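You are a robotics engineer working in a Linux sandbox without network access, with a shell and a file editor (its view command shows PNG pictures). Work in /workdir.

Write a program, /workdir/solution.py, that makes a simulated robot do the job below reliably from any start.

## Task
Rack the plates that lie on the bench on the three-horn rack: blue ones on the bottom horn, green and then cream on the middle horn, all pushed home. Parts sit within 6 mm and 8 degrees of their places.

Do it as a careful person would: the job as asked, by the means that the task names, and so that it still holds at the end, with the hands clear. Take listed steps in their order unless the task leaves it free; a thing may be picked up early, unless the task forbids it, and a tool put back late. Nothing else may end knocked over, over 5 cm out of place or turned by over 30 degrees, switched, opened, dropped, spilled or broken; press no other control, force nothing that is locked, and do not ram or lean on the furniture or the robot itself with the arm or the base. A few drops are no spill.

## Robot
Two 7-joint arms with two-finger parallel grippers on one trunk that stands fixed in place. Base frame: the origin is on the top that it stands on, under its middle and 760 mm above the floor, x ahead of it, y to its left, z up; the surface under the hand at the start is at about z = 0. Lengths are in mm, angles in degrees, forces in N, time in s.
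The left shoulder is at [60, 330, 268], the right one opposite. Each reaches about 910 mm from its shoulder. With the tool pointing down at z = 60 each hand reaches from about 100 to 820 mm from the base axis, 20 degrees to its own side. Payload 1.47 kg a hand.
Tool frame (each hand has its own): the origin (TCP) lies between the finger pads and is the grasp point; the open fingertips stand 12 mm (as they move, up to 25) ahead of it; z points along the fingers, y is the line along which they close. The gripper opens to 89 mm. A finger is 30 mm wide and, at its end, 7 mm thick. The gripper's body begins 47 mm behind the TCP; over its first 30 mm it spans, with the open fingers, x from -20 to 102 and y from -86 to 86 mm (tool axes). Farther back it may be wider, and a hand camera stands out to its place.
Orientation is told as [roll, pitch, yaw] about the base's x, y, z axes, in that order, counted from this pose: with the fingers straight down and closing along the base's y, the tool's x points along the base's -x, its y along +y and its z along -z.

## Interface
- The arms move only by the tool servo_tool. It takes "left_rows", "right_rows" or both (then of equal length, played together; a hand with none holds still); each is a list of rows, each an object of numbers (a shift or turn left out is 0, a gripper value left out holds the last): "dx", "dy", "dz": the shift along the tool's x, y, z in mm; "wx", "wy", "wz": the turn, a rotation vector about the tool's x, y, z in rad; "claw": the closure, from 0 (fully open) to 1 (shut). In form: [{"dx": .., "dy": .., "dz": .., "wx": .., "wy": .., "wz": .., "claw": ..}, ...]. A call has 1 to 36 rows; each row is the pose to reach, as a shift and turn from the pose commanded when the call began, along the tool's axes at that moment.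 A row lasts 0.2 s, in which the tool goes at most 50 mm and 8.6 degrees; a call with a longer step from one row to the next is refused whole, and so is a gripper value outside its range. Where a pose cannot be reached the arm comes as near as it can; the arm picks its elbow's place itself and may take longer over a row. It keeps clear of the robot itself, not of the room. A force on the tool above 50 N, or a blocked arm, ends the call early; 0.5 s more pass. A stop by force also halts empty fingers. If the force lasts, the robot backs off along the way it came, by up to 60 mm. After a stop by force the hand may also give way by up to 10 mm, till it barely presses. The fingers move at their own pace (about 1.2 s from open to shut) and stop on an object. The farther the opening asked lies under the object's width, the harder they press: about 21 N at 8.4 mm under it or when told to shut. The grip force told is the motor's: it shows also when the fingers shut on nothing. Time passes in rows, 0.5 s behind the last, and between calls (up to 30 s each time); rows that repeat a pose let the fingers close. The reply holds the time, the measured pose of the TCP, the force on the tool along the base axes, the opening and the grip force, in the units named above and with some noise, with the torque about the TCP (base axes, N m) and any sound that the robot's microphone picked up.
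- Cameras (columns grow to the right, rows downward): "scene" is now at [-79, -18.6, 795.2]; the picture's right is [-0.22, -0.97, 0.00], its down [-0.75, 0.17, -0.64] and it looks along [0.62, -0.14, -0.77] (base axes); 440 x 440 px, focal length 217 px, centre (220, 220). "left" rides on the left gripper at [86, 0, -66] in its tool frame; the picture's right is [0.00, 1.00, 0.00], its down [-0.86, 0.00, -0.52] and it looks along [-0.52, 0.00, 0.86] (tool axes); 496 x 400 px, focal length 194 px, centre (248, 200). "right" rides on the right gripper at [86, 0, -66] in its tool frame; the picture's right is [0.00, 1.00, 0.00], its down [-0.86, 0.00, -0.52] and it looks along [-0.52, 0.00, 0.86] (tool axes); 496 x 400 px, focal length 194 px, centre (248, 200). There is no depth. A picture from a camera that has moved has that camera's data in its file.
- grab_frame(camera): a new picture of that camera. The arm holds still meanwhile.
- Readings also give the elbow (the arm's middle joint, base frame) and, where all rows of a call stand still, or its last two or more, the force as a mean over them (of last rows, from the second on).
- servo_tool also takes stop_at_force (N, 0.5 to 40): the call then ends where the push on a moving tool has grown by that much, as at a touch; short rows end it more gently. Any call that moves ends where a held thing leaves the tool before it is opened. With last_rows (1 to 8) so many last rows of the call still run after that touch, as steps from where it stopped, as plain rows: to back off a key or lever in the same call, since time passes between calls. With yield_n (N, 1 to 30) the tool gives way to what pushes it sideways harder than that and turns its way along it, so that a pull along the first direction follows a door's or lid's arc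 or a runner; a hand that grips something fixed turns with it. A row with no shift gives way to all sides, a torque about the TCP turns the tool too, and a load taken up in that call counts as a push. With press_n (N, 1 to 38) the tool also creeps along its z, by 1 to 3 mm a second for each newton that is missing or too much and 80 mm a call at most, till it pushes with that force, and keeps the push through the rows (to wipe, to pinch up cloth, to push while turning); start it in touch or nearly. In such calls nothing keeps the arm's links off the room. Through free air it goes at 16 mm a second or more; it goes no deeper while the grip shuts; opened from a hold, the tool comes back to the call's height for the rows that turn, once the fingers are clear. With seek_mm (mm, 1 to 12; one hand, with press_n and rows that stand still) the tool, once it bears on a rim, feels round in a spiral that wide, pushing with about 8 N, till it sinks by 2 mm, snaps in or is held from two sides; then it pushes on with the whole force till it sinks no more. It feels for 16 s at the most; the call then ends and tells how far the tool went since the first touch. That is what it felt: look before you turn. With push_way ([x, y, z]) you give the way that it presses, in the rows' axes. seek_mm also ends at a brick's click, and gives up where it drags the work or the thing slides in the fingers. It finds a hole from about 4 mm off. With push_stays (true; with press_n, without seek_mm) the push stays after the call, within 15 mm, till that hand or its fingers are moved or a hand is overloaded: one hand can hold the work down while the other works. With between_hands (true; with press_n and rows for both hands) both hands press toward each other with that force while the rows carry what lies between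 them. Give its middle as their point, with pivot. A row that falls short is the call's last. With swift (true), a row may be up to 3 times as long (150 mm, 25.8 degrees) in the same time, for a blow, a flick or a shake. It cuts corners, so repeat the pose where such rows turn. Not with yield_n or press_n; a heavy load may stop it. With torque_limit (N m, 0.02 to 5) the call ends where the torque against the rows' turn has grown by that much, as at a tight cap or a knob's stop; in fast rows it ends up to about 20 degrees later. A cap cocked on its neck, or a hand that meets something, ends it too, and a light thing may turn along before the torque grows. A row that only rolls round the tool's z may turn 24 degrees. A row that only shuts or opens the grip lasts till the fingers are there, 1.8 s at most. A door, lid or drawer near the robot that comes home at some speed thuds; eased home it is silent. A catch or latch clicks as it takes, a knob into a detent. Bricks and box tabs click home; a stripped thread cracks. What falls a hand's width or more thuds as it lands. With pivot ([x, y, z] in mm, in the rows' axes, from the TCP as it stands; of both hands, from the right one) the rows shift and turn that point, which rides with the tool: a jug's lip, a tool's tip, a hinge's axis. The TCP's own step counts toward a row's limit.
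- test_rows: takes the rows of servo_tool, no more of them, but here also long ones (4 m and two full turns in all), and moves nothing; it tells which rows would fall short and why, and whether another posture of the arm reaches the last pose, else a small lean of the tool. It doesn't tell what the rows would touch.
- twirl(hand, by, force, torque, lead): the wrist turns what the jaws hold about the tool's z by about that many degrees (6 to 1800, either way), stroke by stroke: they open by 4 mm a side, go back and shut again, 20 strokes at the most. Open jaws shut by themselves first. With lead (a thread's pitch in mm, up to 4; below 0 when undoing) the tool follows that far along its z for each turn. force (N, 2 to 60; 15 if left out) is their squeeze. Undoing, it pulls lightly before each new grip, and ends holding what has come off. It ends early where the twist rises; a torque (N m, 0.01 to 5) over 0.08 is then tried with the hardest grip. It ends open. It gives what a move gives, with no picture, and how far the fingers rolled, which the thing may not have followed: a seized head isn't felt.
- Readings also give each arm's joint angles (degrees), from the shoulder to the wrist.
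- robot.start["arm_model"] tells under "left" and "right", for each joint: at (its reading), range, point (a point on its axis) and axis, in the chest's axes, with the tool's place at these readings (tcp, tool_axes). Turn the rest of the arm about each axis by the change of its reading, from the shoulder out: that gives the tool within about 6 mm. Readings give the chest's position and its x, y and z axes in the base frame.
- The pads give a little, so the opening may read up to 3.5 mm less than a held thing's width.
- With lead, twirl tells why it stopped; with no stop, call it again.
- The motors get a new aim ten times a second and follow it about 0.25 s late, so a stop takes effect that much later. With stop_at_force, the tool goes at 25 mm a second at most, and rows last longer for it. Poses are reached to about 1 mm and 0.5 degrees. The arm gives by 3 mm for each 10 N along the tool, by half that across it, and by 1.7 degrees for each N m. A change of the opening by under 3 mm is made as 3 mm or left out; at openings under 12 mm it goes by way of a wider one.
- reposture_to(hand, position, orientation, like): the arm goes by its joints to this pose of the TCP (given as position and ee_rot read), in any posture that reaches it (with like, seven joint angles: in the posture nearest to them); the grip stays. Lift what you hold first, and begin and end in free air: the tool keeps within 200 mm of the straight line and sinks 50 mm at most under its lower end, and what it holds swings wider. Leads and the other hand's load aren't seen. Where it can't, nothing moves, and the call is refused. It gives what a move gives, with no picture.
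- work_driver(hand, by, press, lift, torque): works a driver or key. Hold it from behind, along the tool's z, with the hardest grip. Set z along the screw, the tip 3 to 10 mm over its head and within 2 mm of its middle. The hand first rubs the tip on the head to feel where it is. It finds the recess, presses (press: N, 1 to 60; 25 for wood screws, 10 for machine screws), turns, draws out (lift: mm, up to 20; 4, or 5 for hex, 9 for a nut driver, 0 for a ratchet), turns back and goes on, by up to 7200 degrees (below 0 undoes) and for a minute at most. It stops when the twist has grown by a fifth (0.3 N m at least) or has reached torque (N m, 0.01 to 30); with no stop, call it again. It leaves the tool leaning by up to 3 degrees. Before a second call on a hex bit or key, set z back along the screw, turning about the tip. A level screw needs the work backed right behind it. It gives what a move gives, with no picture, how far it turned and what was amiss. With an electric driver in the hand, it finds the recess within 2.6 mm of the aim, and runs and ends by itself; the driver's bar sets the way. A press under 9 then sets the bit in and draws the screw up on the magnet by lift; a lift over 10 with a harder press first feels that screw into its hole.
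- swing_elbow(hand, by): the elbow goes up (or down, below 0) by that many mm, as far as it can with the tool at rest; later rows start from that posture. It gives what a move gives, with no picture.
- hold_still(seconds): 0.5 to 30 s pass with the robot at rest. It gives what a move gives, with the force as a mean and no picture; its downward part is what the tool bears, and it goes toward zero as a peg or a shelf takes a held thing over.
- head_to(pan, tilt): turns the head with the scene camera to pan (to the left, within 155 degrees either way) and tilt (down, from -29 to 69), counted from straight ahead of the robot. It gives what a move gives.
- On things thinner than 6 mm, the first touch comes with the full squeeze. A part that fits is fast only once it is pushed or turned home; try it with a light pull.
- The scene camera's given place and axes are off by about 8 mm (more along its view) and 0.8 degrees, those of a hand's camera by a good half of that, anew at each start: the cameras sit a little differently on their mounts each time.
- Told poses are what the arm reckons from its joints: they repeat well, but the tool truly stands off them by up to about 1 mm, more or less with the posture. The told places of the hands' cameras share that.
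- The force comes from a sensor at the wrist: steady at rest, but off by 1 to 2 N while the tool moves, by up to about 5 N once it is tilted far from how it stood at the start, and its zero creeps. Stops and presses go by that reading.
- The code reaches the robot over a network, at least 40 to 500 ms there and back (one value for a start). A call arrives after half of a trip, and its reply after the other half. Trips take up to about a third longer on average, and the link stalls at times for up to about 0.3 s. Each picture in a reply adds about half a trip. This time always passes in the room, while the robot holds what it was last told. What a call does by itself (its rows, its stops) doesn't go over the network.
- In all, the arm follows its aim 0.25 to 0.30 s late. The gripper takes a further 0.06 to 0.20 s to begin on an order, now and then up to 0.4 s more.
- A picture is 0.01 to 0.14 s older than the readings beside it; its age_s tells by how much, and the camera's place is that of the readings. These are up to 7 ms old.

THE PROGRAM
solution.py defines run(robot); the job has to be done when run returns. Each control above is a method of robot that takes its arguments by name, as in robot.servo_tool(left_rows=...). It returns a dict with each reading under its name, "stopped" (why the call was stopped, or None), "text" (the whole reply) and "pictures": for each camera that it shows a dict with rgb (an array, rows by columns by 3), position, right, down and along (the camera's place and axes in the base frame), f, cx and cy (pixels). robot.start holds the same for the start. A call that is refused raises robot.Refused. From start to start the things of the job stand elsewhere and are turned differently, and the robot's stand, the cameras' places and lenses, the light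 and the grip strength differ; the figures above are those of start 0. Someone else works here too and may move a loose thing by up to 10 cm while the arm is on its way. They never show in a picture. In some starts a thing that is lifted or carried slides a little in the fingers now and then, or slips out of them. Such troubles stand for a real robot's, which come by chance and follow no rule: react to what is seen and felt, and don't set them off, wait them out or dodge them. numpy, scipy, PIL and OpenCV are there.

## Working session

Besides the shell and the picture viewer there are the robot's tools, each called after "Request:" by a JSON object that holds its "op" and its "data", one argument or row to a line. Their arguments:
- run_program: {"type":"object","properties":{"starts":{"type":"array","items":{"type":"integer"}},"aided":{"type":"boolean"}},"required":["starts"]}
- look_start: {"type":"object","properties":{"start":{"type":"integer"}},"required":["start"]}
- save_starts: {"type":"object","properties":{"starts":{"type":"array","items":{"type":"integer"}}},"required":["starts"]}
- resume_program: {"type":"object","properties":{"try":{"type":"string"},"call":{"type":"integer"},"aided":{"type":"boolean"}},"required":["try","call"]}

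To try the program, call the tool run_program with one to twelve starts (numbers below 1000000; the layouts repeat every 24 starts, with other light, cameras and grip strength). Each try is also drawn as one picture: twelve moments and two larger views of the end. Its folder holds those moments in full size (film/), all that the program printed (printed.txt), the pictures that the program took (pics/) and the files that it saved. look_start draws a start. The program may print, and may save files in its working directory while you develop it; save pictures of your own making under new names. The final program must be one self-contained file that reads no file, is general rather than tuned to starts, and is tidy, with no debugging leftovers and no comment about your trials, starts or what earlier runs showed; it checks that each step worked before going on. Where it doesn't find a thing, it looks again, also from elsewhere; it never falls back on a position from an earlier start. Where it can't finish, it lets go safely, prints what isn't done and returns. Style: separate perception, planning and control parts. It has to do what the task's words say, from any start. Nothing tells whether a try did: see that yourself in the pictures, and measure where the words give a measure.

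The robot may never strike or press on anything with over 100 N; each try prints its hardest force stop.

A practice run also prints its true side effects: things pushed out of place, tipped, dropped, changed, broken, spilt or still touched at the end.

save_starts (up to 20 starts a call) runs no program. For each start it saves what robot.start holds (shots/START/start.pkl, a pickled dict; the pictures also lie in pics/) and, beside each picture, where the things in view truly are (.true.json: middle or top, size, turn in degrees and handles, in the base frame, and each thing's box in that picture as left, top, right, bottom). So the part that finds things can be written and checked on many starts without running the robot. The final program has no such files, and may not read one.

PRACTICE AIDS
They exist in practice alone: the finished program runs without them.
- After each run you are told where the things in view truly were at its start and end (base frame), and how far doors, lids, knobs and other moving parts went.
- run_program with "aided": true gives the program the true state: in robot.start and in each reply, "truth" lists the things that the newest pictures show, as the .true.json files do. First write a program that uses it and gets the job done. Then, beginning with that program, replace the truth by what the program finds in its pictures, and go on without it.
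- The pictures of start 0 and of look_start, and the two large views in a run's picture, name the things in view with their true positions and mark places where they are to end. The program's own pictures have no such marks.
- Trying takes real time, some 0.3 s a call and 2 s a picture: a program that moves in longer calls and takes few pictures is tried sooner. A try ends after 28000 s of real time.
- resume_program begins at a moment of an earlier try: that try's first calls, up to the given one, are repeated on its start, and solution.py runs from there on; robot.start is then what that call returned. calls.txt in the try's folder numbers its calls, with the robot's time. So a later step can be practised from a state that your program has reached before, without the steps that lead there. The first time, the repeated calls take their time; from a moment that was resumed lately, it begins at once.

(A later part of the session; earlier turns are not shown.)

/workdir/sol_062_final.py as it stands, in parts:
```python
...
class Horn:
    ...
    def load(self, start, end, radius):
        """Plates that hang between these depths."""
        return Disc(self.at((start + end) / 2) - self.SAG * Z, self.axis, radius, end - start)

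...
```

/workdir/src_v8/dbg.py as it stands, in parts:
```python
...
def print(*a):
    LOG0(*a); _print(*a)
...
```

```bash
cd /workdir && cmp solution.py sol_062_final.py && cmp solution.py runs/062_start206/solution.py && echo same && python3 - <<'E'
import glob,json,numpy as np,cv2
key=lambda s:int(s.split('/')[-1].split('_')[0])
for s in (184,199):
    out=[]
    for f in sorted(glob.glob(f'runs/062_start{s}/pics/*.json'),key=key):
        j=json.load(open(f)); p=np.round(np.array(j['position'])/10).astype(int).tolist(); n=key(f)
        if n>85 and p[2]<47 and 'scene' not in f:
            out.append(f"{n}L{p[:2]}".replace(' ','') if 'left' in f else ('b' if p[2]<25 else 'm') if abs(p[0]-41)<9 and abs(p[1]+49)<3 else 'r')
    print(s,' '.join(out))
ims=[]
for d in sorted(glob.glob('runs/062_*')):
    im=cv2.imread(sorted(glob.glob(d+'/pics/*_right.png'),key=key)[-1])[20:240,60:290].copy(); cv2.putText(im,d[-3:],(4,18),0,.6,(0,255,255),2); ims.append(im)
cv2.imwrite('/tmp/end.png',np.vstack([np.hstack(ims[:5]),np.hstack(ims[5:])]))
E
```

```text
same
184 r r r 103L[49,-5] b b r 191L[52,-9] b b r 269L[52,-9] 298L[54,-5] b b r 397L[49,18] m m 453L[68,18] m m r 565L[56,-11] m m r 642L[51,-14] m m r 770L[71,3] m m r 845L[54,-15] m m r 922L[51,-18] m m m r 1010L[53,-19] m m m r
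199 r r 99L[55,-2] b b r 225L[52,-9] b b r 321L[52,-9] b b r 407L[54,16] m m 465L[74,24] m m r 581L[59,-8] m m r 665L[54,-18] m m r 748L[73,5] m m r 819L[56,-16] m m r 893L[54,-15] m m m r r 991L[54,-15] 1009L[52,-9] m m r
```

View /tmp/end.png

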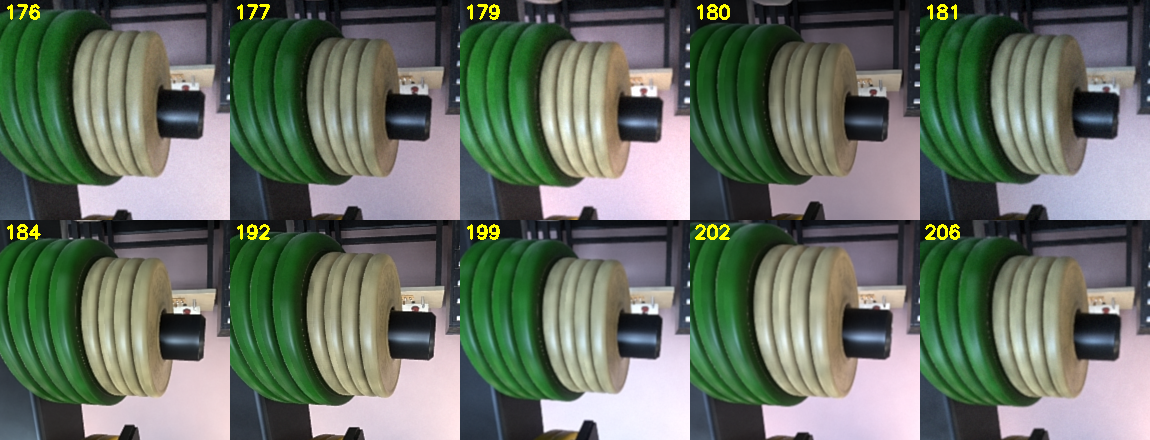

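```bash
cd /workdir && cmp solution.py sol_062_final.py && echo same && python3 -c "import ast;ast.parse(open('solution.py').read());print('parses')" && grep -nE "open\(|pickle|truth|imwrite|\.save\(" solution.py; ls -d */ | head -30; for f in $(find . -path '*062*' -name printed.txt | sort); do echo "== $f"; cat $f | cut -c1-200 | head -30; done
```

```text
same
parses
pics/
runs/
shots/
src/
src_v1/
src_v2/
src_v3/
src_v4/
src_v5/
src_v6/
src_v7/
src_v8/
start0/
== ./runs/062_start176/printed.txt
Racked 3 blue, 4 green, 4 cream.
== ./runs/062_start177/printed.txt
Racked 3 blue, 4 green, 4 cream.
== ./runs/062_start179/printed.txt
Racked 3 blue, 4 green, 4 cream.
== ./runs/062_start180/printed.txt
Racked 3 blue, 4 green, 4 cream.
== ./runs/062_start181/printed.txt
Racked 3 blue, 4 green, 4 cream.
== ./runs/062_start184/printed.txt
Starting over: a finger of the right hand met something.
Trying again: the left hand does not hold the plate.
Racked 3 blue, 4 green, 4 cream.
== ./runs/062_start192/printed.txt
Racked 3 blue, 4 green, 4 cream.
== ./runs/062_start199/printed.txt
Starting over: the left hand does not hold the plate.
Racked 3 blue, 4 green, 4 cream.
== ./runs/062_start202/printed.txt
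Racked 3 blue, 4 green, 4 cream.
== ./runs/062_start206/printed.txt
Racked 3 blue, 4 green, 4 cream.
```

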